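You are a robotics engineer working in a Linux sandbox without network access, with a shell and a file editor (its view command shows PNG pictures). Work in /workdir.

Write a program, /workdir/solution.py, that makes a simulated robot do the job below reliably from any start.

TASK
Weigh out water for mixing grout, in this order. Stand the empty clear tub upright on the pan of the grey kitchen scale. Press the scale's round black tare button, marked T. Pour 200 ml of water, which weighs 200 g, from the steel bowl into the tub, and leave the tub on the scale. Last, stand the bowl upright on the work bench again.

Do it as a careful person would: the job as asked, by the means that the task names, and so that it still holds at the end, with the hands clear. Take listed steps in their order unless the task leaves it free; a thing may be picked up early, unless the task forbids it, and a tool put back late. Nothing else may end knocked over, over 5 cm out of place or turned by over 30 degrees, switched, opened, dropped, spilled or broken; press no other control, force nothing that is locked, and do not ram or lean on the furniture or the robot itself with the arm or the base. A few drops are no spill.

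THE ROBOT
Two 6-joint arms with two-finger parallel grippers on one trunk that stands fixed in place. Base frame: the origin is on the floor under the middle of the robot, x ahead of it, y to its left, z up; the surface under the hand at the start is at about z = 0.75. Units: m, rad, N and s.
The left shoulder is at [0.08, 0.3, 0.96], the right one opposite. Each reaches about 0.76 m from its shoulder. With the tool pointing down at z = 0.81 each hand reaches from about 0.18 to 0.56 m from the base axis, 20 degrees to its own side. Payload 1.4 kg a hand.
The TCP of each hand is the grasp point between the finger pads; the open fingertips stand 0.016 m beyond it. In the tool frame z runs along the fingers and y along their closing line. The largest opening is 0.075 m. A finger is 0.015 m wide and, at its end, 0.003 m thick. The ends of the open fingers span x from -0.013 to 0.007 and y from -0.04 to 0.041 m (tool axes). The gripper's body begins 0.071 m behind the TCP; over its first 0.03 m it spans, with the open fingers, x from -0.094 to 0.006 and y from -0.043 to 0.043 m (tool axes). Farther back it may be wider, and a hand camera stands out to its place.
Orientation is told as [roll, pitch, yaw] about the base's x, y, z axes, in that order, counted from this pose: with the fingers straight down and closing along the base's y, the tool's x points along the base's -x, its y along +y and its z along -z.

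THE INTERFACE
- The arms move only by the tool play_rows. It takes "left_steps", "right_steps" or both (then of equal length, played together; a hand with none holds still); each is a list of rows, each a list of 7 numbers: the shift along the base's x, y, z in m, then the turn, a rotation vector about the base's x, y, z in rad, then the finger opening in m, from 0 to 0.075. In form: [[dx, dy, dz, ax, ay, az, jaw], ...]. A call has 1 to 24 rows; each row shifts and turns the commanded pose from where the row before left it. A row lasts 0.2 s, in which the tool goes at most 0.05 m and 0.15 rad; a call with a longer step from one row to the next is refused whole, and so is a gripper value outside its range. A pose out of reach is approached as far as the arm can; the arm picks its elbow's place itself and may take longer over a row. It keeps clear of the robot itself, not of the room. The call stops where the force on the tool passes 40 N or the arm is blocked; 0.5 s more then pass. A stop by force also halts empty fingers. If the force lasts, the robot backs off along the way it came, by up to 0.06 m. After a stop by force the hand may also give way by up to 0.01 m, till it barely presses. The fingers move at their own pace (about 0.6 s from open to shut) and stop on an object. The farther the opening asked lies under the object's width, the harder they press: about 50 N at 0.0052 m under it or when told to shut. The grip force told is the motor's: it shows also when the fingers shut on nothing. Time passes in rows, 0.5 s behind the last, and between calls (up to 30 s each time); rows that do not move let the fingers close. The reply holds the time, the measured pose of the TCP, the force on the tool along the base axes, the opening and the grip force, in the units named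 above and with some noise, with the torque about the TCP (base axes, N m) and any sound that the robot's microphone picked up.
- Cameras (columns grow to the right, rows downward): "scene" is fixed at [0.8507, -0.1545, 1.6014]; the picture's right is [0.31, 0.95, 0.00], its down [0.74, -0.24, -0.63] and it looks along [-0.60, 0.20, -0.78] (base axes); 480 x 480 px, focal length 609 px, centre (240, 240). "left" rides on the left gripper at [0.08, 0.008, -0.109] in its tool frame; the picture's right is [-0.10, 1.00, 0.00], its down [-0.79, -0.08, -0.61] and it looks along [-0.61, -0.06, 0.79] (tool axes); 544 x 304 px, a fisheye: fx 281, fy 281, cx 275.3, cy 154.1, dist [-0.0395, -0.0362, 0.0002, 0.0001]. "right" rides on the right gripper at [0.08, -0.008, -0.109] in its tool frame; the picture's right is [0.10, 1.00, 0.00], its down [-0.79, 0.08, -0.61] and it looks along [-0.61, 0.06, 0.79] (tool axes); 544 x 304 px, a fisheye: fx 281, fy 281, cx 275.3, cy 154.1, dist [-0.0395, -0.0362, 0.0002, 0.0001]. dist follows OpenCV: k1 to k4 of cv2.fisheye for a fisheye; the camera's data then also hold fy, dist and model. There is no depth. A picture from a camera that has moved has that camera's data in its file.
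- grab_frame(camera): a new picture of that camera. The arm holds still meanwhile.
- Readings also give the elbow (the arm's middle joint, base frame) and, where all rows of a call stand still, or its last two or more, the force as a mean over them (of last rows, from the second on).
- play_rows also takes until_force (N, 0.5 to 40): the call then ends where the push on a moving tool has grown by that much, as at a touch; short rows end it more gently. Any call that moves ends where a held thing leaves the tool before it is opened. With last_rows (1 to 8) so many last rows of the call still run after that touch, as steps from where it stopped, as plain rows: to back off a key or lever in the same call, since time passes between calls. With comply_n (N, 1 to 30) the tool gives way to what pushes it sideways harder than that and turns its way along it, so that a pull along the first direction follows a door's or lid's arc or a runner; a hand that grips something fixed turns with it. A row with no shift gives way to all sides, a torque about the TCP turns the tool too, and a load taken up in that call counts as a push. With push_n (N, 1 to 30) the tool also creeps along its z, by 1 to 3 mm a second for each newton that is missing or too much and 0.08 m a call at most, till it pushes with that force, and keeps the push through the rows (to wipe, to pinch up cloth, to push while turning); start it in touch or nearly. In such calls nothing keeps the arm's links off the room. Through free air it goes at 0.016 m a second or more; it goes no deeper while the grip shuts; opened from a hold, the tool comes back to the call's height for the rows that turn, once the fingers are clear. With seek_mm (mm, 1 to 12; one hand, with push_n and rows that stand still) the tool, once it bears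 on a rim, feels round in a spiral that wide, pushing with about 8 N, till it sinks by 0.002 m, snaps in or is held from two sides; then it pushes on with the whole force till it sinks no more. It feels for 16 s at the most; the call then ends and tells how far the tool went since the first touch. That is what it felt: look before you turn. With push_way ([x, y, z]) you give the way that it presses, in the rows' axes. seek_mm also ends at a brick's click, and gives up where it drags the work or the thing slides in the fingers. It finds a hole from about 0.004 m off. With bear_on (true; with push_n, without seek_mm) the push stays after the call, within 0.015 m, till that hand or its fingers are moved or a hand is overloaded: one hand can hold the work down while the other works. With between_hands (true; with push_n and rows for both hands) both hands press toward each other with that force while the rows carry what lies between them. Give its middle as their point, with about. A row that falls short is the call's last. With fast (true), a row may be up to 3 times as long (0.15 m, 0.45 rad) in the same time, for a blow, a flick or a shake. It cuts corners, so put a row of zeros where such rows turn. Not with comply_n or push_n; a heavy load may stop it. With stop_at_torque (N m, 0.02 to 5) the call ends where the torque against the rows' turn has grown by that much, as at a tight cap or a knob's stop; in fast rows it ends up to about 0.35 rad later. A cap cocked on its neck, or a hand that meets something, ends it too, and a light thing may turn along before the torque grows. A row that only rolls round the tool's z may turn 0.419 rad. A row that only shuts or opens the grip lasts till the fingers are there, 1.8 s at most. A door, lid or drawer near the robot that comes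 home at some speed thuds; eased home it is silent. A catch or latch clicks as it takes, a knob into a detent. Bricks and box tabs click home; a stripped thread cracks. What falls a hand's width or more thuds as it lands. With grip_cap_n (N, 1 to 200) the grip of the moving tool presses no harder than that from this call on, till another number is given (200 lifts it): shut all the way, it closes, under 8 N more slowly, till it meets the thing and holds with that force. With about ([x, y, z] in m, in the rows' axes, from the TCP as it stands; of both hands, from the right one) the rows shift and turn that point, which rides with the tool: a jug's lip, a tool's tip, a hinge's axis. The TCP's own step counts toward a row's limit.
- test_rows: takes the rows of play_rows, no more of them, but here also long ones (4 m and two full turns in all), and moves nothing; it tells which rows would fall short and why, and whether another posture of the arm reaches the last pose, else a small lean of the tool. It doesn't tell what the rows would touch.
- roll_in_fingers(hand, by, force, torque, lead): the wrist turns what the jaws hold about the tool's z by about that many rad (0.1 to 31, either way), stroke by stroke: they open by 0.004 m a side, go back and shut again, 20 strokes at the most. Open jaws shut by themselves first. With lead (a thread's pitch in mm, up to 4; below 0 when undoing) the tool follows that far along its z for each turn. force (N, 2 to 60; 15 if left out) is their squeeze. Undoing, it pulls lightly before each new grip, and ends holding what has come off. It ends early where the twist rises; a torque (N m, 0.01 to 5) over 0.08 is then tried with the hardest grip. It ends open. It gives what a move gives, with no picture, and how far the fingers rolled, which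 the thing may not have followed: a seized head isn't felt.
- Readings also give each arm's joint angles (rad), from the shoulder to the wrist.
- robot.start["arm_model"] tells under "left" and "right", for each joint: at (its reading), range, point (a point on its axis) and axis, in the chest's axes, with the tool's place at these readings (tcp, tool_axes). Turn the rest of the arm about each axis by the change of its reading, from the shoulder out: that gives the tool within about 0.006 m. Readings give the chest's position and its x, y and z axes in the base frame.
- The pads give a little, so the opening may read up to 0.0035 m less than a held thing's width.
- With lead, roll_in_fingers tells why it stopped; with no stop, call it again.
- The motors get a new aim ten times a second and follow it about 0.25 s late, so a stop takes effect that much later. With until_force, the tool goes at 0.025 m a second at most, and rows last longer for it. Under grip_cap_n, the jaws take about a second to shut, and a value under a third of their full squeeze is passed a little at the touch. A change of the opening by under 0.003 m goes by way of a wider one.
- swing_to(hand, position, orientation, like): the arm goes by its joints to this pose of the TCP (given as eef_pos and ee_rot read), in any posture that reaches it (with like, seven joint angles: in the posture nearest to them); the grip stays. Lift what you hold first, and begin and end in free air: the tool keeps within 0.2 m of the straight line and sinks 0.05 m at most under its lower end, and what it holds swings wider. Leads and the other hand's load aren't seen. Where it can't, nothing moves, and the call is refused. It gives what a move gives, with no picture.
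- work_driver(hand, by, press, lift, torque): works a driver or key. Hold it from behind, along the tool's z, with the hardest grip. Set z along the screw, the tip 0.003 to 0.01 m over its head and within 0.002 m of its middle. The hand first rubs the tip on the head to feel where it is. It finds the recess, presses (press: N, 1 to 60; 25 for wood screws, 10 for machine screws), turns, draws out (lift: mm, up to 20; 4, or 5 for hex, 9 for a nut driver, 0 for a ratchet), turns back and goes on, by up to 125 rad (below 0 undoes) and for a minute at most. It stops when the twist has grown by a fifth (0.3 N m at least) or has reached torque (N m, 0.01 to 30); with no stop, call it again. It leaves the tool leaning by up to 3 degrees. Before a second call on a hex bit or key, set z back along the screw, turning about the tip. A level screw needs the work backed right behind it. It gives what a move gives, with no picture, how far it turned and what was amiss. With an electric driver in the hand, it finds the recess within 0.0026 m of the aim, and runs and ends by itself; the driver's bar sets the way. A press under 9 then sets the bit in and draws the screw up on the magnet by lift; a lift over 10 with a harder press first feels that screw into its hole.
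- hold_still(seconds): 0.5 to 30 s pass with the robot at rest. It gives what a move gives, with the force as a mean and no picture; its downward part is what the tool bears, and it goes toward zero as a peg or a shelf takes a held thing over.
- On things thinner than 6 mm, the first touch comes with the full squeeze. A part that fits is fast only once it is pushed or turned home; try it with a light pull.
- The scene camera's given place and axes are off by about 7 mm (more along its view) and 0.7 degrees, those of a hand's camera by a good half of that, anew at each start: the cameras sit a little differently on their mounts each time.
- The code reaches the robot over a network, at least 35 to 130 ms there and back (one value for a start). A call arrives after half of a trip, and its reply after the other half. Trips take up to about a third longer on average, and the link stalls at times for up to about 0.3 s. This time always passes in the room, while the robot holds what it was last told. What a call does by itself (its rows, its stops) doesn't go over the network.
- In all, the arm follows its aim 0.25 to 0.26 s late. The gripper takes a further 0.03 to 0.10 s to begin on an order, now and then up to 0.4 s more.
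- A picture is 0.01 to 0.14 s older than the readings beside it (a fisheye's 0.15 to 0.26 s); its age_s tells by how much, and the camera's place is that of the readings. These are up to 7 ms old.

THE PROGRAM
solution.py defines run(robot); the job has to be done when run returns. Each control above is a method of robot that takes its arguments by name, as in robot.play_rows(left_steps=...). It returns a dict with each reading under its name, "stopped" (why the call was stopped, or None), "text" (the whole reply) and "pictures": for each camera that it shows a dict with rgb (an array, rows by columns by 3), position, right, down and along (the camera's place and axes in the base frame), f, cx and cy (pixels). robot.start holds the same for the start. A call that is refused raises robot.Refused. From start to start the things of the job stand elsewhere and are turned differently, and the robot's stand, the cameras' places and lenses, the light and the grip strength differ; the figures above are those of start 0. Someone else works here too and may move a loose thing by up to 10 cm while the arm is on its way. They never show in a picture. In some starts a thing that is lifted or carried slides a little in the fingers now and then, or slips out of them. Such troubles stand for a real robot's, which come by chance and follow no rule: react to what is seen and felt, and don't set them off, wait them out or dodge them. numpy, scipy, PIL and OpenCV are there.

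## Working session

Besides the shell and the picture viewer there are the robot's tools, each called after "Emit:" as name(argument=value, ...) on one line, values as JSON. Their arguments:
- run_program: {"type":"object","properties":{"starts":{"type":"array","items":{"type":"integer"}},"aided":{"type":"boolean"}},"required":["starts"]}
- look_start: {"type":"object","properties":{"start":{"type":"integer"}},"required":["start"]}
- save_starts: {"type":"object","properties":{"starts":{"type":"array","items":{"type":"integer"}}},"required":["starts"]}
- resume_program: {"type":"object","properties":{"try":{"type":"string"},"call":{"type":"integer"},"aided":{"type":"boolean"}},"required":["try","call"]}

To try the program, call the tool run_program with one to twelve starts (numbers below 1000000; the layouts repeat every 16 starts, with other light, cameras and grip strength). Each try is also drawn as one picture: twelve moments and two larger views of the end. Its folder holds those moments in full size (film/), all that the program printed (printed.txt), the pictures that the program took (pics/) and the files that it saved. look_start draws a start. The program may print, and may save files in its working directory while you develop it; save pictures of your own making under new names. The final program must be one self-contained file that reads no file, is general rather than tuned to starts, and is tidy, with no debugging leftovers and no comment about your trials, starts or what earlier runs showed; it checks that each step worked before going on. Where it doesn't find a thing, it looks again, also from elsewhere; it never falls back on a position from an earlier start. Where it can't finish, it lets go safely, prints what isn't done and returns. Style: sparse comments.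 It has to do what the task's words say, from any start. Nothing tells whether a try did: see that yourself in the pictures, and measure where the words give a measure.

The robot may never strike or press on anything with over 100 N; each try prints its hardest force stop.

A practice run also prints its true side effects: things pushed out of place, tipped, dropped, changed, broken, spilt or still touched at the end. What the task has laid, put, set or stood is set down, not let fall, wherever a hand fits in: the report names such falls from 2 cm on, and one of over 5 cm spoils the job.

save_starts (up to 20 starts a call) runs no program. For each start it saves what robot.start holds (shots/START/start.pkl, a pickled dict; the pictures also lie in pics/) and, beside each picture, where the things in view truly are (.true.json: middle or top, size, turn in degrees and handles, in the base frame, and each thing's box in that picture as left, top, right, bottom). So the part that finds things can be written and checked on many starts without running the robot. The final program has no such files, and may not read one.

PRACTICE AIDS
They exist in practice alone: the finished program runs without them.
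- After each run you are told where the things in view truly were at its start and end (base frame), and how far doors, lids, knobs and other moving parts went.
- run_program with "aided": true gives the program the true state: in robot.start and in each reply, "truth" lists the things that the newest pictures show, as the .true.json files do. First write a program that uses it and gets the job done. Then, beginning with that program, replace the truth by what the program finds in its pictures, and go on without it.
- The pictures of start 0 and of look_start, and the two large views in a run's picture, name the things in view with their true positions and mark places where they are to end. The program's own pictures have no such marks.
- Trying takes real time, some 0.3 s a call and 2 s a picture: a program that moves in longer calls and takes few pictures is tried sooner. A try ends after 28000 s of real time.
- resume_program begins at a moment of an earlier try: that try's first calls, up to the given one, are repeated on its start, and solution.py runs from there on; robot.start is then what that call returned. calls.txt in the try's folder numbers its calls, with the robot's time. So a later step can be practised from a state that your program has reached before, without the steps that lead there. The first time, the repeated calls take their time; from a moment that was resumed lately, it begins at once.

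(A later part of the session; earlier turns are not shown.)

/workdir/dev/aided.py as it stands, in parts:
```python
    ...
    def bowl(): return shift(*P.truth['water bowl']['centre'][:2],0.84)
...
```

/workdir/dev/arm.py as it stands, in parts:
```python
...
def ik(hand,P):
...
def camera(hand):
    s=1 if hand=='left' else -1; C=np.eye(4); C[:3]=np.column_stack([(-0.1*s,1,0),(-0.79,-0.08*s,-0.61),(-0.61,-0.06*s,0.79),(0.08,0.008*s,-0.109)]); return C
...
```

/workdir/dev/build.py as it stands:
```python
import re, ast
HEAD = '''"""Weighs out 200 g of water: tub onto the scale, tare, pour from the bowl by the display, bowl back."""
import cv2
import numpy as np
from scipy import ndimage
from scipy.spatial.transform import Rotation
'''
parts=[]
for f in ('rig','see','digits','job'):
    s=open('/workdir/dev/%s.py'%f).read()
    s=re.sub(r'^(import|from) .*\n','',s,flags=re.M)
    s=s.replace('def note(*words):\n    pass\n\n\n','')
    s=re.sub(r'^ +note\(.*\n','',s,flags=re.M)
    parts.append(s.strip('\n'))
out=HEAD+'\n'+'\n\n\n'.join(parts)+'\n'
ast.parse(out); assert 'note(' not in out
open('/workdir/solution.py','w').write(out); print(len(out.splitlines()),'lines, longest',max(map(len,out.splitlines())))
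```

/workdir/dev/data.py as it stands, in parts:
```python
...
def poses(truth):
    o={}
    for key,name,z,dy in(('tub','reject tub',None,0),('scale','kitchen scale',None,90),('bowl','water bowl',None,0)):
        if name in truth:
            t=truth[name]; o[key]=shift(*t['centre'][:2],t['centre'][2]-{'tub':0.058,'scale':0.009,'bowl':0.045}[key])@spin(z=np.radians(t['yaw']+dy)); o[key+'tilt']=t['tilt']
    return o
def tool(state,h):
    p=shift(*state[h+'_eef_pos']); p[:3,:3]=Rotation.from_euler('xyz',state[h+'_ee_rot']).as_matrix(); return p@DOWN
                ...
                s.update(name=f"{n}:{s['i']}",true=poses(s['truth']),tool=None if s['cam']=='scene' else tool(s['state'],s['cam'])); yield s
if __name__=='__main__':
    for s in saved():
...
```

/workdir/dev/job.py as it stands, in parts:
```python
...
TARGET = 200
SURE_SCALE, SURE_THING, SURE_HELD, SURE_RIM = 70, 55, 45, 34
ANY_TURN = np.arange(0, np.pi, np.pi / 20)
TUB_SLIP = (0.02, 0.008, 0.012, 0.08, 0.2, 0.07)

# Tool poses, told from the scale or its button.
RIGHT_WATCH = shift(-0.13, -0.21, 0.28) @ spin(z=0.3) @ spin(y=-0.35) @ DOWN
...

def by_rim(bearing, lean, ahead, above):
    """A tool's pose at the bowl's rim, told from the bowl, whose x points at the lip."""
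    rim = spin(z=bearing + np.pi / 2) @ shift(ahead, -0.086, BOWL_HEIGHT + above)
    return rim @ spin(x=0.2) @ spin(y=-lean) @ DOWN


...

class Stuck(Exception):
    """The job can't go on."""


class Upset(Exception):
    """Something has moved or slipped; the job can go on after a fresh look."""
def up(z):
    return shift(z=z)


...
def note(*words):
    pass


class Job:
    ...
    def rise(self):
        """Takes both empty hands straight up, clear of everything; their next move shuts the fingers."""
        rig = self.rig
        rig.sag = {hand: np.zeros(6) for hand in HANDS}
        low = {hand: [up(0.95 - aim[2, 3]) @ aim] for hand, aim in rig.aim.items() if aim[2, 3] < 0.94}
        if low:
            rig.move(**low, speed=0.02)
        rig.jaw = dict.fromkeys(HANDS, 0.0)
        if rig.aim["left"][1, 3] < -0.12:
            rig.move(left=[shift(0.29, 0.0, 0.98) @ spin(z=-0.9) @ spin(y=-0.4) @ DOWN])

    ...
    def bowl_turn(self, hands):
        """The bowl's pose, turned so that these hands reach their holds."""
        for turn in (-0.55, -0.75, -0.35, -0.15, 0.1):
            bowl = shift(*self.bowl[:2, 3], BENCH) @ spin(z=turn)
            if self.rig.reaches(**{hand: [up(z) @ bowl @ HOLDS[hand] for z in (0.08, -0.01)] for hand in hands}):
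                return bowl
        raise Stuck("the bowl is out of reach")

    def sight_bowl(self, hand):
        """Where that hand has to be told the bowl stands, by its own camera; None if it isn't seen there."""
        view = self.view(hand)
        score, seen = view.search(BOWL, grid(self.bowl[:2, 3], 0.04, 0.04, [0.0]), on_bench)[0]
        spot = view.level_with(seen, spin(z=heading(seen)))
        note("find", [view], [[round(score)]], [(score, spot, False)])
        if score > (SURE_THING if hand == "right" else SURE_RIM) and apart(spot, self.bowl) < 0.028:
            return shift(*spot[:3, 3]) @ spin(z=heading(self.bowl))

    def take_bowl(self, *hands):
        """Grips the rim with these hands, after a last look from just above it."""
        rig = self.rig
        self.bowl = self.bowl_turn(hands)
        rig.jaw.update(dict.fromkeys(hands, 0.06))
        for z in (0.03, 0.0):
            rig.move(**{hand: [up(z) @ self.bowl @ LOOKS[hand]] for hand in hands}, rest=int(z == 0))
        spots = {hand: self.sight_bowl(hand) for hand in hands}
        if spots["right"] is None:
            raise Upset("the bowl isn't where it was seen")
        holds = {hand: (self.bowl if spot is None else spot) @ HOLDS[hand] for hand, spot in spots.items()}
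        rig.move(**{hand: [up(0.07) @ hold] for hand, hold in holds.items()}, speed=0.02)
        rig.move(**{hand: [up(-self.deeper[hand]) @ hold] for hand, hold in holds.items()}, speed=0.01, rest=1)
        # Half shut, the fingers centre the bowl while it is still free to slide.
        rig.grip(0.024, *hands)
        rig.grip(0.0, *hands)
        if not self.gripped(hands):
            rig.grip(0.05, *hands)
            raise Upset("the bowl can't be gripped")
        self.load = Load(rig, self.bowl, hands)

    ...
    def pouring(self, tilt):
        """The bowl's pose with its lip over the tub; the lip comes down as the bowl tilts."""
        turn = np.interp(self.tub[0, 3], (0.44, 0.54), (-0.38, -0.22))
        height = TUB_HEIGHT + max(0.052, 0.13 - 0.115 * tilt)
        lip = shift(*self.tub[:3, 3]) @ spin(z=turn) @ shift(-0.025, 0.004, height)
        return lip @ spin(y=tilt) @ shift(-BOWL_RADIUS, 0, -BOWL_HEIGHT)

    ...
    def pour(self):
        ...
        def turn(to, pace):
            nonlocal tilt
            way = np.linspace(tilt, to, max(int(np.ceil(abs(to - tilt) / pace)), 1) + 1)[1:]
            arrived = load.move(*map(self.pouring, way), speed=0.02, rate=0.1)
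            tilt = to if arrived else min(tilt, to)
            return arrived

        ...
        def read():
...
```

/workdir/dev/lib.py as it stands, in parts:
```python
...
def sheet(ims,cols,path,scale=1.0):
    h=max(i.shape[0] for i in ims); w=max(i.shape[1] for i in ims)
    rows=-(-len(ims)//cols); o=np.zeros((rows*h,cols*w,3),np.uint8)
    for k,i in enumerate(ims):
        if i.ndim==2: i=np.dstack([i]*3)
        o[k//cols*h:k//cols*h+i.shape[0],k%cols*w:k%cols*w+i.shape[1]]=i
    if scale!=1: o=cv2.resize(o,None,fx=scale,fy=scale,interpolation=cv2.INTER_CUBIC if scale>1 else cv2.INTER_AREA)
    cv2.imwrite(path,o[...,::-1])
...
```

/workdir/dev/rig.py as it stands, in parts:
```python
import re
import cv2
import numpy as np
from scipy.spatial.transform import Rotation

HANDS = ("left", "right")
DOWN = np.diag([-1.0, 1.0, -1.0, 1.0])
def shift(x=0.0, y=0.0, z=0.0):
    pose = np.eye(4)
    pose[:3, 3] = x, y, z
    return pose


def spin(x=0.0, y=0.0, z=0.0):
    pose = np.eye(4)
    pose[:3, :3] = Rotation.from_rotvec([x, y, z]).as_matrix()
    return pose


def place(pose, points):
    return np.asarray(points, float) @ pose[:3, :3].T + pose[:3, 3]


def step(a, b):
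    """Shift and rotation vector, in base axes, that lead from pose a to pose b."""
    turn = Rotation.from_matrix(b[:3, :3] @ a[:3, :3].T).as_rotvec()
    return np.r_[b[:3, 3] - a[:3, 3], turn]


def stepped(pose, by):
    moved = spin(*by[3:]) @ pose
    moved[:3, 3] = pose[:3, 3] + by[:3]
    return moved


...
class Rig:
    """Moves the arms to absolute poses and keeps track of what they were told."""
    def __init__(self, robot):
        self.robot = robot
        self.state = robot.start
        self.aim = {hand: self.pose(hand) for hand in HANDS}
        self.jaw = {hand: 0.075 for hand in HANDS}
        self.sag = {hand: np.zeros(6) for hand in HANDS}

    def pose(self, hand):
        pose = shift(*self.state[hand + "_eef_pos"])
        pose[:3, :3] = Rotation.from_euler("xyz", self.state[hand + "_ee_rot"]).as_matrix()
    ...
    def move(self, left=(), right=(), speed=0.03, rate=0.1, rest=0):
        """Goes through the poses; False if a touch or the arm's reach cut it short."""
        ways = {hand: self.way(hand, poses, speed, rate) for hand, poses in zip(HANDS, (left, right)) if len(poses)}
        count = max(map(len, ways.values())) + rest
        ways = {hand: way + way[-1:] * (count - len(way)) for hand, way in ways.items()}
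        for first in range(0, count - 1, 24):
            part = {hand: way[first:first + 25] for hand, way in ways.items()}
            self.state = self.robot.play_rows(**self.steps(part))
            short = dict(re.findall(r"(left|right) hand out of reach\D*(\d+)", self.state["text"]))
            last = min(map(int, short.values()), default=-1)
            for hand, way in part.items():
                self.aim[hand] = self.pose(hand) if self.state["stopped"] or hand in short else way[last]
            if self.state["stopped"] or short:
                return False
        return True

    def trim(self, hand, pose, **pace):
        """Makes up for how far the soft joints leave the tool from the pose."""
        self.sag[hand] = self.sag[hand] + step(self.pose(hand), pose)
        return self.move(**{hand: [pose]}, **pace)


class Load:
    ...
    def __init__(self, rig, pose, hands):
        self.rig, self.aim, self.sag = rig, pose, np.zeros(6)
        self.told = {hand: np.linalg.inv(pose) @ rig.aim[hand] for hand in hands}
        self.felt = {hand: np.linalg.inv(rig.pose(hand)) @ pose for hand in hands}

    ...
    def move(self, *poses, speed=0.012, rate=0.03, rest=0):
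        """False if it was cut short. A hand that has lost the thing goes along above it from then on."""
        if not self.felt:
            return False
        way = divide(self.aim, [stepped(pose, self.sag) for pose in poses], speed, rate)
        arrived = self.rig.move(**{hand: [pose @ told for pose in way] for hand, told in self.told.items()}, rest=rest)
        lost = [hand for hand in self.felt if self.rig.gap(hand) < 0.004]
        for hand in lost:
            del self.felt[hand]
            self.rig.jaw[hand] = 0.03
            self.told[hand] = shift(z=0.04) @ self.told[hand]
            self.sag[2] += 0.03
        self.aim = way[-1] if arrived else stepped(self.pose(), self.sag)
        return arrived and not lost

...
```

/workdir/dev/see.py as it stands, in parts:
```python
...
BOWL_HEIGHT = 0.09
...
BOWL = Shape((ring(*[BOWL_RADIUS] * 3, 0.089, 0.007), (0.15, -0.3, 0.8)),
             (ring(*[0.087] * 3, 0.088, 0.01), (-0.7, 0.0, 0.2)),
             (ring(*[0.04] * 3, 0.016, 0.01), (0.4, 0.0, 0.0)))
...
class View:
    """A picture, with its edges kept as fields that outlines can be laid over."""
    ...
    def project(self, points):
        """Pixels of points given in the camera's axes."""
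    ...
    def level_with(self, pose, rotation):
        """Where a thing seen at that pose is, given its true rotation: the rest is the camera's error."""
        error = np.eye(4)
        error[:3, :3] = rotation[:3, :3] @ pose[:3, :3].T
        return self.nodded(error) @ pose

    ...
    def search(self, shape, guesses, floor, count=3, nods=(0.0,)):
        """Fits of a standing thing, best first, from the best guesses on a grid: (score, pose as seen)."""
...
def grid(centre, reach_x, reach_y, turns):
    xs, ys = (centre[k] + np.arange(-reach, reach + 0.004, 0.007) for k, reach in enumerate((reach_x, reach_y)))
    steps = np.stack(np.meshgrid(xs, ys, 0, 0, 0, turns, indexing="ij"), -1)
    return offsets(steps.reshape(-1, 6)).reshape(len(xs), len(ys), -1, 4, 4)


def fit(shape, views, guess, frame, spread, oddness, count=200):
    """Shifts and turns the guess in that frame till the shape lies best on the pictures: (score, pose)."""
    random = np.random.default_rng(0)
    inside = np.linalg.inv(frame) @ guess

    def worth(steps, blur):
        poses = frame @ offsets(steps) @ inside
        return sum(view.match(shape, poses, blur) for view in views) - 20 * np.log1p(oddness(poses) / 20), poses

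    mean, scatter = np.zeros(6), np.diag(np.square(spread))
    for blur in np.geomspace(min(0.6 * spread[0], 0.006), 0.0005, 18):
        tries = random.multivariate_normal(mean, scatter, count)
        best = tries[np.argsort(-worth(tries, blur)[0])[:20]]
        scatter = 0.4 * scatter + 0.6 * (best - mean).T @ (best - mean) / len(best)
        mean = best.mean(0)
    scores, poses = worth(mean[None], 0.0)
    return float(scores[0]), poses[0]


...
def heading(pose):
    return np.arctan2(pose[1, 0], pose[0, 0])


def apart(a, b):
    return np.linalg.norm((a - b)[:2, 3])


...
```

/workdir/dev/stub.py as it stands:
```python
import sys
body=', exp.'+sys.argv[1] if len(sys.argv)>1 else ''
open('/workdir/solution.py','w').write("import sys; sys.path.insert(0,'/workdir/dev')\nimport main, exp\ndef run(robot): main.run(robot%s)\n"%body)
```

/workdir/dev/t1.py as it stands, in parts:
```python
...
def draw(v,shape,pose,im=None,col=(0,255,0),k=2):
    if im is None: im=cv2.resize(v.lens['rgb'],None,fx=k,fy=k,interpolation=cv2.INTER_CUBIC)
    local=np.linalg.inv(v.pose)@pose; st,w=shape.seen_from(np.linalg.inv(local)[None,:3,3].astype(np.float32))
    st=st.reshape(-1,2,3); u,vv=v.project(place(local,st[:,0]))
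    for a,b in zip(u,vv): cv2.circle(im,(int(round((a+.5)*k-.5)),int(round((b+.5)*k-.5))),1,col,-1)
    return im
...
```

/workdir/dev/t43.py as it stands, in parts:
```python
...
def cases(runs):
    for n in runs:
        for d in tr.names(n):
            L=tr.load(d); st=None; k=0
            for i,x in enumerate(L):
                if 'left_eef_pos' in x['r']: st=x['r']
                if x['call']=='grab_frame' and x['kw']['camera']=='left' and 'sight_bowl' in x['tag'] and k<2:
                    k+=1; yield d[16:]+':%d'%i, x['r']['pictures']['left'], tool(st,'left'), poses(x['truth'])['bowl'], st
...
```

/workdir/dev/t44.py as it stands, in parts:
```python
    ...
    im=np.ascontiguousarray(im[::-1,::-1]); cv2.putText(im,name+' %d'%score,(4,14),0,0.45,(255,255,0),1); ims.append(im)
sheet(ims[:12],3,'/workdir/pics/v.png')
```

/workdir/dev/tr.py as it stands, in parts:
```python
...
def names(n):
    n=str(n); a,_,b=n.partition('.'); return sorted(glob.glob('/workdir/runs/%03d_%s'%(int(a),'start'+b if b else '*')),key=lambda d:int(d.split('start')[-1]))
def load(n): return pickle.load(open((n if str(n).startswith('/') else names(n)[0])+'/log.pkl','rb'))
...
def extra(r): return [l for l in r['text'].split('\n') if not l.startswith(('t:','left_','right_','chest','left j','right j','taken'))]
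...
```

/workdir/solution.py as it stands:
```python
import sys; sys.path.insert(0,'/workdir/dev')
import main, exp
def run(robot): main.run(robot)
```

```bash
cd /workdir/dev; cat > t45.py <<'E'
from data import *
from see import *
import job
from t1 import draw, sheet
def cases(runs,cam):
    for n in runs:
        for d in tr.names(n):
            L=tr.load(d); st=None; k=0
            for i,x in enumerate(L):
                if 'left_eef_pos' in x['r']: st=x['r']
                if x['call']=='grab_frame' and x['kw']['camera']==cam and 'sight_bowl' in x['tag'] and k<2:
                    k+=1; yield d[15:].replace('_start','.')+':%d'%i, x['r']['pictures'][cam], tool(st,cam), poses(x['truth'])['bowl'], st
if __name__=='__main__':
  ims=[]
  for name,pic,tl,B,st in cases(sys.argv[2:],sys.argv[1]):
    v=View(pic,tl); v.pivot=place(tl,(-0.043,0,-0.2)); v.lean=0.07
    im=draw(v,BOWL,B,col=(255,0,0),k=1)
    fits=v.search(BOWL,grid(B[:2,3],0.035,0.035,[0.0]),on_bench,8,np.arange(-0.12,0.121,0.02))
    score,p=fits[0]; out=[]
    for L in (0,0.1,0.17,0.24):
        v.pivot=place(tl,(-0.043*(L>0),0,-L)); out.append(np.round((v.level_with(p,spin(z=heading(p)))-B)[:3,3]*1000).astype(int))
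    print(name,[round(f[0]) for f in fits[:5]],*out,'lean',np.round(np.degrees(p[:2,2]),1))
    im=draw(v,BOWL,p,im,k=1)
    im=np.ascontiguousarray(im[::-1,::-1]); cv2.putText(im,name+' %d'%score,(4,14),0,0.45,(255,255,0),1); ims.append(im)
  sheet(ims[:12],3,'/workdir/pics/v.png')
E
python t45.py right 26; python t45.py left 26
```

```text
26.3:77 [85, 84, 26, 26, 23] [-1  5  3] [-2 10  4] [-3 14  5] [-4 17  5] lean [-0.8  3. ]
26.3:103 [84, 76, 22, 21] [0 5 3] [-2 10  4] [-3 13  5] [-3 17  5] lean [-0.7  2.9]
26.24:78 [86, 47, 20, 20] [ 0 11 -1] [ 1  7 -1] [ 1  5 -2] [ 1  3 -2] lean [ 0.2 -1.8]
26.38:77 [84, 82, 21, 17, 7] [-1 12  1] [-2 14  2] [-3 15  2] [-3 17  2] lean [-0.4  1.1]
26.38:205 [89, 23, 22, 21, 18] [ 0 11  2] [ 0 13  2] [ 0 15  2] [ 0 16  3] lean [0.1 1.2]
26.47:83 [88, 87, 24, 24] [-6  4 -1] [-8 13  2] [-8 20  3] [-9 26  4] lean [-0.6  5.3]
26.47:109 [86, 31, 30, 25] [-6  3 -1] [-8 13  2] [-10  19   3] [-11  25   4] lean [-1.2  5.3]
26.52:77 [85, 29] [-5  4  0] [-2  8  0] [-1 10  1] [ 1 13  2] lean [1.3 2.1]
26.52:103 [86, 85, 16, 13, 8] [-5  3  0] [-2  7  0] [-1 10  1] [ 1 13  2] lean [1.5 2.2]
26.53:74 [84, 83, 45] [ 7 10 -2] [12 11 -3] [16 11 -2] [19 12 -1] lean [3.  0.4]
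26.53:100 [82, 82, 26, 21, 19] [ 5  8 -4] [11 10 -5] [16 10 -3] [20 11 -2] lean [3.6 0.6]
26.54:78 [93, 90, 88, 27, 21] [ 0  9 -1] [-3 11  0] [-5 13  0] [-7 14  0] lean [-1.5  1.2]
26.55:84 [87, 86, 84, 24, 12] [-2  8  1] [-2 12  1] [-2 14  2] [-2 16  2] lean [-0.   1.8]
26.55:110 [83, 82, 81, 79, 23] [-3  8  0] [-3 11  1] [-3 13  2] [-3 16  2] lean [-0.1  1.8]
26.3:101 [76, 74, 68, 35, 34] [-6  5  0] [-6  8 -1] [-6 10 -2] [-7 11 -3] lean [-0.2  1.6]
26.24:76 [79, 46, 41, 36, 17] [ 4  1 -8] [11  0 -6] [15  0 -5] [19 -1 -4] lean [ 4.1 -0.4]
26.38:75 [59, 58, 26, 23, 11] [ 7 15 -7] [11  5 -4] [13  0  1] [15 -5  6] lean [ 2.2 -5.4]
26.38:203 [44, 41, 22, 20, 18] [ 2  9 -8] [ 4 -2 -3] [ 5 -7  2] [  6 -13   7] lean [ 0.9 -6.3]
26.47:107 [62, 39, 38, 32, 26] [12 10 -5] [19  4 -2] [23  0  2] [27 -4  5] lean [ 4.2 -3.8]
26.52:101 [70, 31, 29, 28, 24] [ -8 -28   5] [-13 -22   3] [-15 -18   0] [-17 -15  -2] lean [-2.5  3.3]
26.52:133 [71, 30, 29, 29, 23] [ -9 -29   6] [-14 -23   4] [-16 -20   2] [-18 -17  -1] lean [-2.5  3.1]
26.53:98 [88, 40, 40, 33, 20] [-4  8 -1] [ 0  9 -1] [ 3 10 -1] [ 5 11 -2] lean [2.4 1. ]
26.54:76 [70, 70, 33, 25, 20] [ 9 16 -7] [14 10 -4] [16  7 -1] [19  4  2] lean [ 2.6 -3.2]
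26.55:108 [75, 72, 37, 32, 27] [ -4 -30   8] [ -2 -16   5] [-2 -9  0] [-1 -1 -5] lean [0.8 7.6]
26.55:140 [76, 53, 29, 29, 27] [ -3 -21  17] [ -1 -10  15] [-1 -4 11] [0 2 7] lean [0.6 5.9]
```

```bash
cd /workdir/dev; cat > t46.py <<'E'
from data import *
from see import *
for n in sys.argv[1:]:
  for d in tr.names(n):
    L=tr.load(d); print(d[14:]); tilt=None; k=0; done=False
    rows=[]
    for i,x in enumerate(L):
        if x['call']=='note' and x['tag']=='weigh': tilt=x['what'][3]; g=x['what'][2]
        if x['call']=='play_rows' and ('.pour' in x['tag'] or 'add_water.carry' in x['tag']):
            r=x['r']; b=x['truth']['water bowl']; rows.append((b['tilt'],i,tilt,np.delete(r['left_joint angles'],2),np.delete(r['right_joint angles'],2),x['tag'][-12:],np.round((np.array(b['centre'])-x['truth']['reject tub']['centre'])*1000)))
        if x['call']=='play_rows' and 'set_down' in x['tag'] and any('tip' in r[5] for r in rows): break
    top=max(rows,key=lambda r:(r[2] or 0))
    for r in (rows[1],top): print('  ',*r)
E
python t46.py 26
```

```text
026_start3
   1 110 None [ 1.126  0.784  1.518 -0.056  1.248 -0.532] [-0.225  0.009  2.442  0.169  1.325 -0.11 ] _water.carry [ -64. -225.    4.]
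   34 169 0.6929132148553201 [ 0.733  0.096  1.648  1.058  0.941 -0.555] [0.525 0.283 1.66  0.937 1.22  0.571] our.tip.turn [-113.   62.  138.]
026_start24
   3 85 None [ 1.14   0.874  1.381 -0.01   1.292 -0.443] [-0.307  0.012  2.447  0.155  1.311 -0.04 ] _water.carry [ -58. -256.    2.]
   39 163 0.759299567099567 [ 0.716  0.276  1.424  1.278  0.922 -0.513] [0.457 0.34  1.588 1.08  1.14  0.648] kle.tip.turn [-106.   49.  135.]
026_start38
   5 84 None [ 1.155  1.038  1.051  0.176  1.285 -0.464] [-0.476  0.075  2.353  0.229  1.222 -0.298] _water.carry [-115. -254.    3.]
   38 168 0.8266590643274855 [ 0.695  0.682  0.742  1.55   0.904 -0.447] [0.288 0.592 1.215 1.375 1.08  0.3  ] kle.tip.turn [-115.   51.  143.]
026_start47
   2 116 None [ 1.112  0.803  1.518 -0.072  1.204 -0.531] [-0.272  0.016  2.468  0.127  1.293 -0.108] _water.carry [ -75. -233.    4.]
   33 197 0.7289076023391812 [ 0.693  0.169  1.599  1.131  0.866 -0.625] [0.496 0.274 1.712 0.897 1.21  0.564] our.tip.turn [-116.   46.  133.]
026_start52
   2 142 None [ 1.108  0.89   1.299 -0.012  1.196 -0.541] [-0.267  0.103  2.358  0.161  1.358 -0.052] _water.carry [-136. -253.    5.]
   34 208 0.6632269809900246 [ 0.663  0.408  1.283  0.984  0.958 -0.473] [0.363 0.726 0.991 1.297 1.206 0.311] our.tip.turn [-114.   28.  131.]
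026_start53
   4 107 None [ 1.18   0.948  1.225  0.073  1.295 -0.469] [-0.41   0.077  2.391  0.185  1.213 -0.218] _water.carry [-128. -234.    4.]
   39 185 0.7418651629072688 [ 0.75   0.586  0.908  1.415  0.932 -0.401] [0.284 0.538 1.297 1.262 1.079 0.283] kle.tip.turn [-125.   42.  152.]
026_start54
   3 85 None [ 1.155  1.052  1.045  0.161  1.26  -0.485] [-0.48   0.093  2.346  0.234  1.211 -0.311] _water.carry [-118. -253.    3.]
   34 169 0.7728140350877195 [ 0.721  0.414  1.29   1.141  0.916 -0.469] [0.325 0.442 1.484 1.105 1.138 0.342] our.tip.turn [-120.   52.  129.]
026_start55
   1 149 None [ 1.161  0.995  1.1    0.059  1.248 -0.497] [-0.407  0.113  2.328  0.208  1.274 -0.176] _water.carry [ -94. -243.    6.]
   34 199 0.7130005468215995 [ 0.773  0.326  1.396  0.949  0.944 -0.391] [0.337 0.447 1.463 1.094 1.196 0.367] our.tip.turn [-113.   47.  125.]
```

```bash
cd /workdir/dev; python - <<'E'
import tr,glob,collections,re
seen=collections.OrderedDict()
for n in range(13,27):
    for d in tr.names(n):
        try: L=tr.load(d)
        except Exception: continue
        for i,x in enumerate(L):
            if x['call'] in('play_rows','hold_still','swing_to'):
                for l in tr.extra(x['r']):
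                    k=re.sub(r'[-\d.]+','#',l)
                    seen.setdefault(k,[]).append((d[14:],i,l,x['r']['stopped'],list(x['kw'])))
for k,v in seen.items(): print(len(v),v[0])
E
```

```text
29 ('013_start3', 51, 'heard: click', None, ['right_steps'])
3 ('013_start3', 76, 'stopped in row 12 (right hand): the held thing left the tool; the commanded pose is now the measured one', 'stopped in row 12 (right hand): the held thing left the tool; the commanded pose is now the measured one', ['right_steps'])
13 ('013_start24', 213, 'right hand out of reach, approached as far as the arm can: row 22 (row 22: joint 4 at its end (1 is at the shoulder); short by 0.008 m and 0.0 rad)', None, ['right_steps'])
4 ('024_start38', 66, "left hand out of reach, approached as far as the arm can: row 19 (row 19: the arm can't take that pose from this posture; short by 0.007 m and 0.017 rad)", None, ['left_steps', 'right_steps'])
24 ('024_start38', 352, 'left hand out of reach, approached as far as the arm can: row 1 (row 1: joint 4 at its end (1 is at the shoulder); short by 0.006 m and 0.035 rad)', None, ['left_steps', 'right_steps'])
1 ('024_start38', 431, 'heard: thud', None, ['right_steps', 'left_steps'])
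1 ('026_start3', 195, "right hand out of reach, approached as far as the arm can: row 1 (row 1: the arm can't take that pose from this posture; short by 0.0 m and 0.052 rad)", None, ['left_steps', 'right_steps'])
```

```bash
cd /workdir/dev; cat > t47.py <<'E'
from t45 import *
import arm
for cam,b,cands in (('left',-2.72,[(0.62,-0.09,0.06),(0.54,-0.09,0.06),(0.54,-0.08,0.065),(0.35,-0.05,0.08),(0.3,-0.05,0.07),(0.3,-0.04,0.09)]),('right',-1.05,[(0.25,-0.025,0.05),(0.15,-0.02,0.08),(0.25,-0.05,0.08)])):
    name,pic,tl,B,st=next(cases(['26.3'],cam)); B=shift(0.378,-0.28,0.75)@spin(z=-0.55)
    for c in cands:
        P=B@job.by_rim(b,*c); v=View(pic,tl); C=P@arm.camera(cam)
        u,w=v.project(place(np.linalg.inv(C)@B,BOWL.strokes[:84,0]))
        print(cam,c,'x',int(544-u.max()),int(544-u.min()),'y',int(304-w.max()),int(304-w.min()),np.round(arm.ik(cam,P)[0],2),np.round(arm.ik(cam,P)[1],2))
E
python t47.py
```

```text
left (0.62, -0.09, 0.06) x 99 288 y 168 283 [[ 1.08  0.65  1.37  0.5   1.36 -0.62]] [1.04]
left (0.54, -0.09, 0.06) x 100 287 y 155 277 [[ 1.1   0.7   1.25  0.63  1.42 -0.61]] [0.91]
left (0.54, -0.08, 0.065) x 100 290 y 163 293 [[ 1.11  0.74  1.17  0.67  1.43 -0.6 ]] [0.87]
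left (0.35, -0.05, 0.08) x 103 297 y 158 323 [[ 1.18  1.19  0.12  1.43  1.56 -0.56]] [-0.12]
left (0.3, -0.05, 0.07) x 98 295 y 143 313 [[ 1.18  1.21  0.05  1.52  1.59 -0.55]] [-0.19]
left (0.3, -0.04, 0.09) x 108 301 y 163 334 [[ 1.19  1.18 -0.11  1.7   1.59 -0.54]] [-0.34]
right (0.25, -0.025, 0.05) x 79 297 y 126 309 [[0.33 0.14 2.03 0.77 1.83 0.25]] [0.76]
right (0.15, -0.02, 0.08) x 101 301 y 139 322 [[0.31 0.21 1.83 1.01 1.8  0.25]] [0.53]
right (0.25, -0.05, 0.08) x 108 301 y 137 295 [[0.36 0.02 2.04 0.89 1.84 0.28]] [0.64]
```

```bash
cd /workdir/dev; python - <<'E'
s=open('rig.py').read()
s=s.replace('''        self.sag = {hand: np.zeros(6) for hand in HANDS}

    def pose(self, hand):''','''        self.sag = {hand: np.zeros(6) for hand in HANDS}
        self.astray = set()

    def pose(self, hand):''')
old=s[s.index('            short = dict(re.findall'):s.index('    def trim(')]
new='''            stopped = self.state["stopped"] or ""
            cut = [int(row) for row in re.findall(r"(?:stopped in|as the arm can:) row (\\d+)", self.state["text"])]
            for hand, way in part.items():
                self.aim[hand] = self.pose(hand) if hand + " hand" in stopped else way[min(cut, default=-1)]
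            if stopped or cut:
                self.astray.update(part)
                return False
        return True

    def realign(self):
        """A move cut short leaves the robot's own aim in doubt; in free air it is given anew as a whole pose."""
        while self.astray:
            hand = self.astray.pop()
            here, state = self.pose(hand), self.state
            with suppress(self.robot.Refused):
                self.state = self.robot.swing_to(hand=hand, position=state[hand + "_eef_pos"],
                                                 orientation=state[hand + "_ee_rot"], like=state[hand + "_joint angles"])
                self.aim[hand] = here

'''
s=s.replace(old,new)
s=s.replace('import re\n','import re\nfrom contextlib import suppress\n')
s=s.replace('''        self.rig, self.aim, self.sag = rig, pose, np.zeros(6)
''','''        self.rig, self.aim, self.sag, self.ease = rig, pose, np.zeros(6), np.zeros(6)
''')
s=s.replace('''        arrived = self.rig.move(**{hand: [pose @ told for pose in way] for hand, told in self.told.items()}, rest=rest)
''','''        ways = {hand: [pose @ stepped(told, self.ease) for pose in way] for hand, told in self.told.items()}
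        arrived = self.rig.move(**ways, rest=rest)
''')
open('rig.py','w').write(s)

s=open('job.py').read()
old=s[s.index('def by_rim'):s.index('class Stuck')]
new='''def by_rim(bearing, lean, ahead, above, radius=0.086):
    """A tool's pose at the bowl's rim, told from the bowl, whose x points at the lip."""
    rim = spin(z=bearing + np.pi / 2) @ shift(ahead, -radius, BOWL_HEIGHT + above)
    return rim @ spin(x=0.2) @ spin(y=-lean) @ DOWN


HOLDS = {"left": by_rim(-2.72, 0.92, 0.012, -0.037), "right": by_rim(-1.05, 0.58, 0.0, -0.035)}
OVERS = {"left": by_rim(-2.72, 0.92, 0.012, 0.035, 0.096), "right": by_rim(-1.05, 0.58, 0.0, 0.035, 0.096)}
LOOKS = {"left": by_rim(-2.72, 0.55, -0.1, 0.06), "right": by_rim(-1.05, 0.25, -0.025, 0.05)}


'''
s=s.replace(old,new)
s=s.replace('SURE_SCALE, SURE_THING, SURE_HELD, SURE_RIM = 70, 55, 45, 34','SURE_SCALE, SURE_THING, SURE_HELD, SURE_RIM = 70, 55, 45, 48')
s=s.replace('TUB_SLIP = (0.02, 0.008, 0.012, 0.08, 0.2, 0.07)\n','TUB_SLIP = (0.02, 0.008, 0.012, 0.08, 0.2, 0.07)\nWRIST = np.array([-0.043, 0.0, -0.2])\n')
old=s[s.index('    def sight_bowl'):s.index('        # Half shut')]
new='''    def sight_bowl(self, hand, sure, slack):
        """Where that hand has to be told the bowl stands, by its own camera; None if it isn't seen there."""
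        view = self.view(hand)
        # The hand's true pose differs from its reading mostly by a turn about the wrist.
        view.pivot, view.lean = place(self.rig.pose(hand), WRIST), 0.07
        guesses = grid(self.bowl[:2, 3], 0.035, 0.035, [0.0])
        score, seen = view.search(BOWL, guesses, on_bench, 8, np.linspace(-0.14, 0.14, 15))[0]
        view.pivot = view.pivot - (self.bowl @ HOLDS[hand])[:3, :3] @ WRIST
        spot = view.level_with(seen, spin(z=heading(seen)))
        note("find", [view], [[round(score)]], [(score, spot, False)])
        if score > sure and apart(spot, self.bowl) < slack:
            return shift(*spot[:3, 3]) @ spin(z=heading(self.bowl))

    def take_bowl(self, *hands):
        """Grips the rim with these hands, after a last look from just above it."""
        rig = self.rig
        self.bowl = self.bowl_turn(hands)
        rig.jaw.update(dict.fromkeys(hands, 0.075))
        for z in (0.03, 0.0):
            rig.move(**{hand: [up(z) @ self.bowl @ LOOKS[hand]] for hand in hands}, rest=int(z == 0))
        spots = {"left": self.sight_bowl("left", SURE_RIM, 0.05)} if "left" in hands else {}
        spots["right"] = self.sight_bowl("right", SURE_THING, 0.028)
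        if spots["right"] is None:
            raise Upset("the bowl isn't where it was seen")
        spots = {hand: self.bowl if spot is None else spot for hand, spot in spots.items()}
        rig.move(**{hand: [spot @ OVERS[hand]] for hand, spot in spots.items()}, speed=0.02)
        rig.move(**{hand: [up(-self.deeper[hand]) @ spot @ HOLDS[hand]] for hand, spot in spots.items()},
                 speed=0.01, rest=1)
'''
s=s.replace(old,new)
s=s.replace('''        rig.jaw = dict.fromkeys(HANDS, 0.0)
        if rig.aim["left"]''','''        rig.realign()
        rig.jaw = dict.fromkeys(HANDS, 0.0)
        if rig.aim["left"]''')
s=s.replace('''            nonlocal tilt
            way = np.linspace''','''            nonlocal tilt
            # The soft arms let the bowl lag, so the last of the tilt is given by shifting the hands alone.
            load.ease[4] = min(load.ease[4], 0.68 - to) if to > 0 else 0.0
            way = np.linspace''')
s=s.replace('shift(-0.025, 0.004, height)','shift(-0.029, 0.004, height)')
open('job.py','w').write(s)
s=open('build.py').read()
s=s.replace('import cv2\nimport numpy','import re\nfrom contextlib import suppress\n\nimport cv2\nimport numpy')
open('build.py','w').write(s)
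E
cat >> exp.py <<'E'
def realign(robot):
    rig=Rig(robot); home=rig.aim['left'].copy()
    def tell(t): print(t,rig.state['t'],'aim-pose',np.round(step(rig.pose('left'),rig.aim['left'])*[1000,1000,1000,57,57,57],1),rig.state['left_joint angles'],rig.astray)
    A=shift(0.35,0.2,0.97)@DOWN
    rig.move(left=[A],rest=2); tell('fresh')
    print(rig.move(left=[shift(0.6,0.2,0.97)@DOWN],rest=2), rig.state['text'].split('\n')[:2]); tell('far')
    rig.move(left=[A],rest=2); tell('back')
    rig.aim['left']=shift(0.01,0,-0.02)@spin(z=0.0)@rig.aim['left']; rig.astray.add('left')
    rig.move(left=[A],rest=2); tell('spoiled')
    rig.realign(); tell('realigned'); print(rig.state['text'])
    rig.move(left=[shift(0.4,0.3,0.9)@DOWN,A],rest=2); tell('back')
E
grep -n "load.ease" -B6 -A6 job.py | head -40; python stub.py realign
```

```text
423-        rig, load = self.rig, self.load
424-        tilt, seen = 0.0, None
425-
426-        def turn(to, pace):
427-            nonlocal tilt
428-            # The soft arms let the bowl lag, so the last of the tilt is given by shifting the hands alone.
429:            load.ease[4] = min(load.ease[4], 0.68 - to) if to > 0 else 0.0
430-            way = np.linspace(tilt, to, max(int(np.ceil(abs(to - tilt) / pace)), 1) + 1)[1:]
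431-            arrived = load.move(*map(self.pouring, way), speed=0.02, rate=0.1)
432-            tilt = to if arrived else min(tilt, to)
433-            return arrived
434-
435-        def tip(to, pace=0.035):
```

Emit:
run_program(starts=[3], aided=true)

```text
start 3: the program ran to its end; ended at 10 s after 6 calls; force stops 0; side effects: none; picture: runs/027_start3/film.png
truly, at the start (base frame, m): reject tub middle [0.337, 0.205, 0.808], turned 121.0 degrees; kitchen scale pan top [0.438, -0.02, 0.768], turned -90.0 degrees; kitchen scale tare button middle [0.334, -0.075, 0.769], slid to -0.0 (shut 0.0, open 0.002); water bowl middle [0.357, -0.229, 0.795], turned 171.0 degrees; work bench top [0.598, 0.187, 0.75], turned -90.0 degrees; sponge middle [0.565, -0.375, 0.766]; mosaic sample board middle [0.595, -0.205, 0.756], turned -90.0 degrees; marble chip middle [0.515, -0.1, 0.752], turned 120.0 degrees; red cover mould middle [0.668, 0.285, 0.754], turned -90.0 degrees; kitchen scale middle [0.42, -0.02, 0.759], turned -90.0 degrees; marble chip middle [0.725, -0.235, 0.752], turned -20.0 degrees; marble tile middle [0.637, 0.539, 0.756], turned 97.0 degrees; marble tile middle [0.631, 0.59, 0.756], turned 7.0 degrees; marble tile middle [0.688, 0.545, 0.756], turned 97.0 degrees; marble tile middle [0.625, 0.641, 0.756], turned -83.0 degrees; marble tile middle [0.681, 0.596, 0.756], turned 97.0 degrees
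truly, at the end (base frame, m): reject tub middle [0.337, 0.205, 0.808], turned 121.0 degrees; kitchen scale pan top [0.438, -0.02, 0.768], turned -90.0 degrees; kitchen scale tare button middle [0.334, -0.075, 0.769], slid to -0.0 (shut 0.0, open 0.002); water bowl middle [0.357, -0.229, 0.795], turned 171.0 degrees; work bench top [0.598, 0.187, 0.75], turned -90.0 degrees; sponge middle [0.565, -0.375, 0.766]; mosaic sample board middle [0.595, -0.205, 0.756], turned -90.0 degrees; marble chip middle [0.515, -0.1, 0.752], turned 120.0 degrees; kitchen scale middle [0.42, -0.02, 0.759], turned -90.0 degrees; marble chip middle [0.725, -0.235, 0.752], turned -20.0 degrees; red cover mould middle [0.668, 0.285, 0.754], turned -90.0 degrees
truly, parts that move: kitchen scale tare button slides from 0 (shut) to 2 (open) mm: -0 at the start, -0 to -0 on the way, -0 at the end
fresh 2.0 aim-pose [ 2.3 -1.2  5.8  0.4 -0.8  0.3] [0.286, 0.297, 0.0, 1.55, 1.307, 1.56, 0.281] set()
False ['t: 3.4', 'left_eef_pos: [0.4482, 0.1984, 0.9724]']
far 3.4 aim-pose [12.9  1.6 -2.4  0.6  0.9  0. ] [0.229, 0.716, 0.0, 0.88, 1.529, 1.564, 0.229] {'left'}
back 5.2 aim-pose [ 9.  -0.2  2.2  0.4 -0.1  0.1] [0.295, 0.258, 0.0, 1.581, 1.3, 1.564, 0.291] {'left'}
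spoiled 6.3 aim-pose [ 20.7  -0.1 -14.2   0.3  -0.4   0.1] [0.305, 0.222, 0.0, 1.564, 1.361, 1.564, 0.304] {'left'}
realigned 7.2 aim-pose [-0.2  0.   0.3  0.1 -0.  -0. ] [0.304, 0.222, 0.0, 1.564, 1.361, 1.562, 0.302] set()
t: 7.2
left_eef_pos: [0.3295, 0.2001, 0.9839]
left_ee_rot: [-0.007, 0.007, -0.002]
left_contact_force: [-0.3, -0.4, 0.3]
left_moment: [-0.03, -0.02, 0.04]
left_finger_gap: 0.0749
left_gripper_force: 0.1
left_joint angles: [0.304, 0.222, 0.0, 1.564, 1.361, 1.562, 0.302]
left_elbow: [0.135, 0.2763, 1.2209]
right_eef_pos: [0.3974, -0.2968, 0.8844]
right_ee_rot: [0.007, 0.0, 0.01]
right_contact_force: [0.0, 0.3, -0.4]
right_moment: [0.02, -0.01, -0.01]
right_finger_gap: 0.0752
right_gripper_force: 0.0
right_joint angles: [0.005, 0.468, 0.0, 1.628, 1.044, 1.564, -0.003]
right_elbow: [0.199, -0.2988, 1.1938]
chest position: [-0.0, 0.0001, 0.9601]
chest axes: [[1.0, 0.0, 0.0], [0.0, 1.0, 0.0], [0.0, 0.0, 1.0]]
back 10.1 aim-pose [-0.2  1.4  5.   0.1 -0.9  0.3] [0.293, 0.311, 0.0, 1.529, 1.318, 1.566, 0.288] set()
```

```bash
cd /workdir/dev; python stub.py; python -c "import job"
```

```text
(no output)
```

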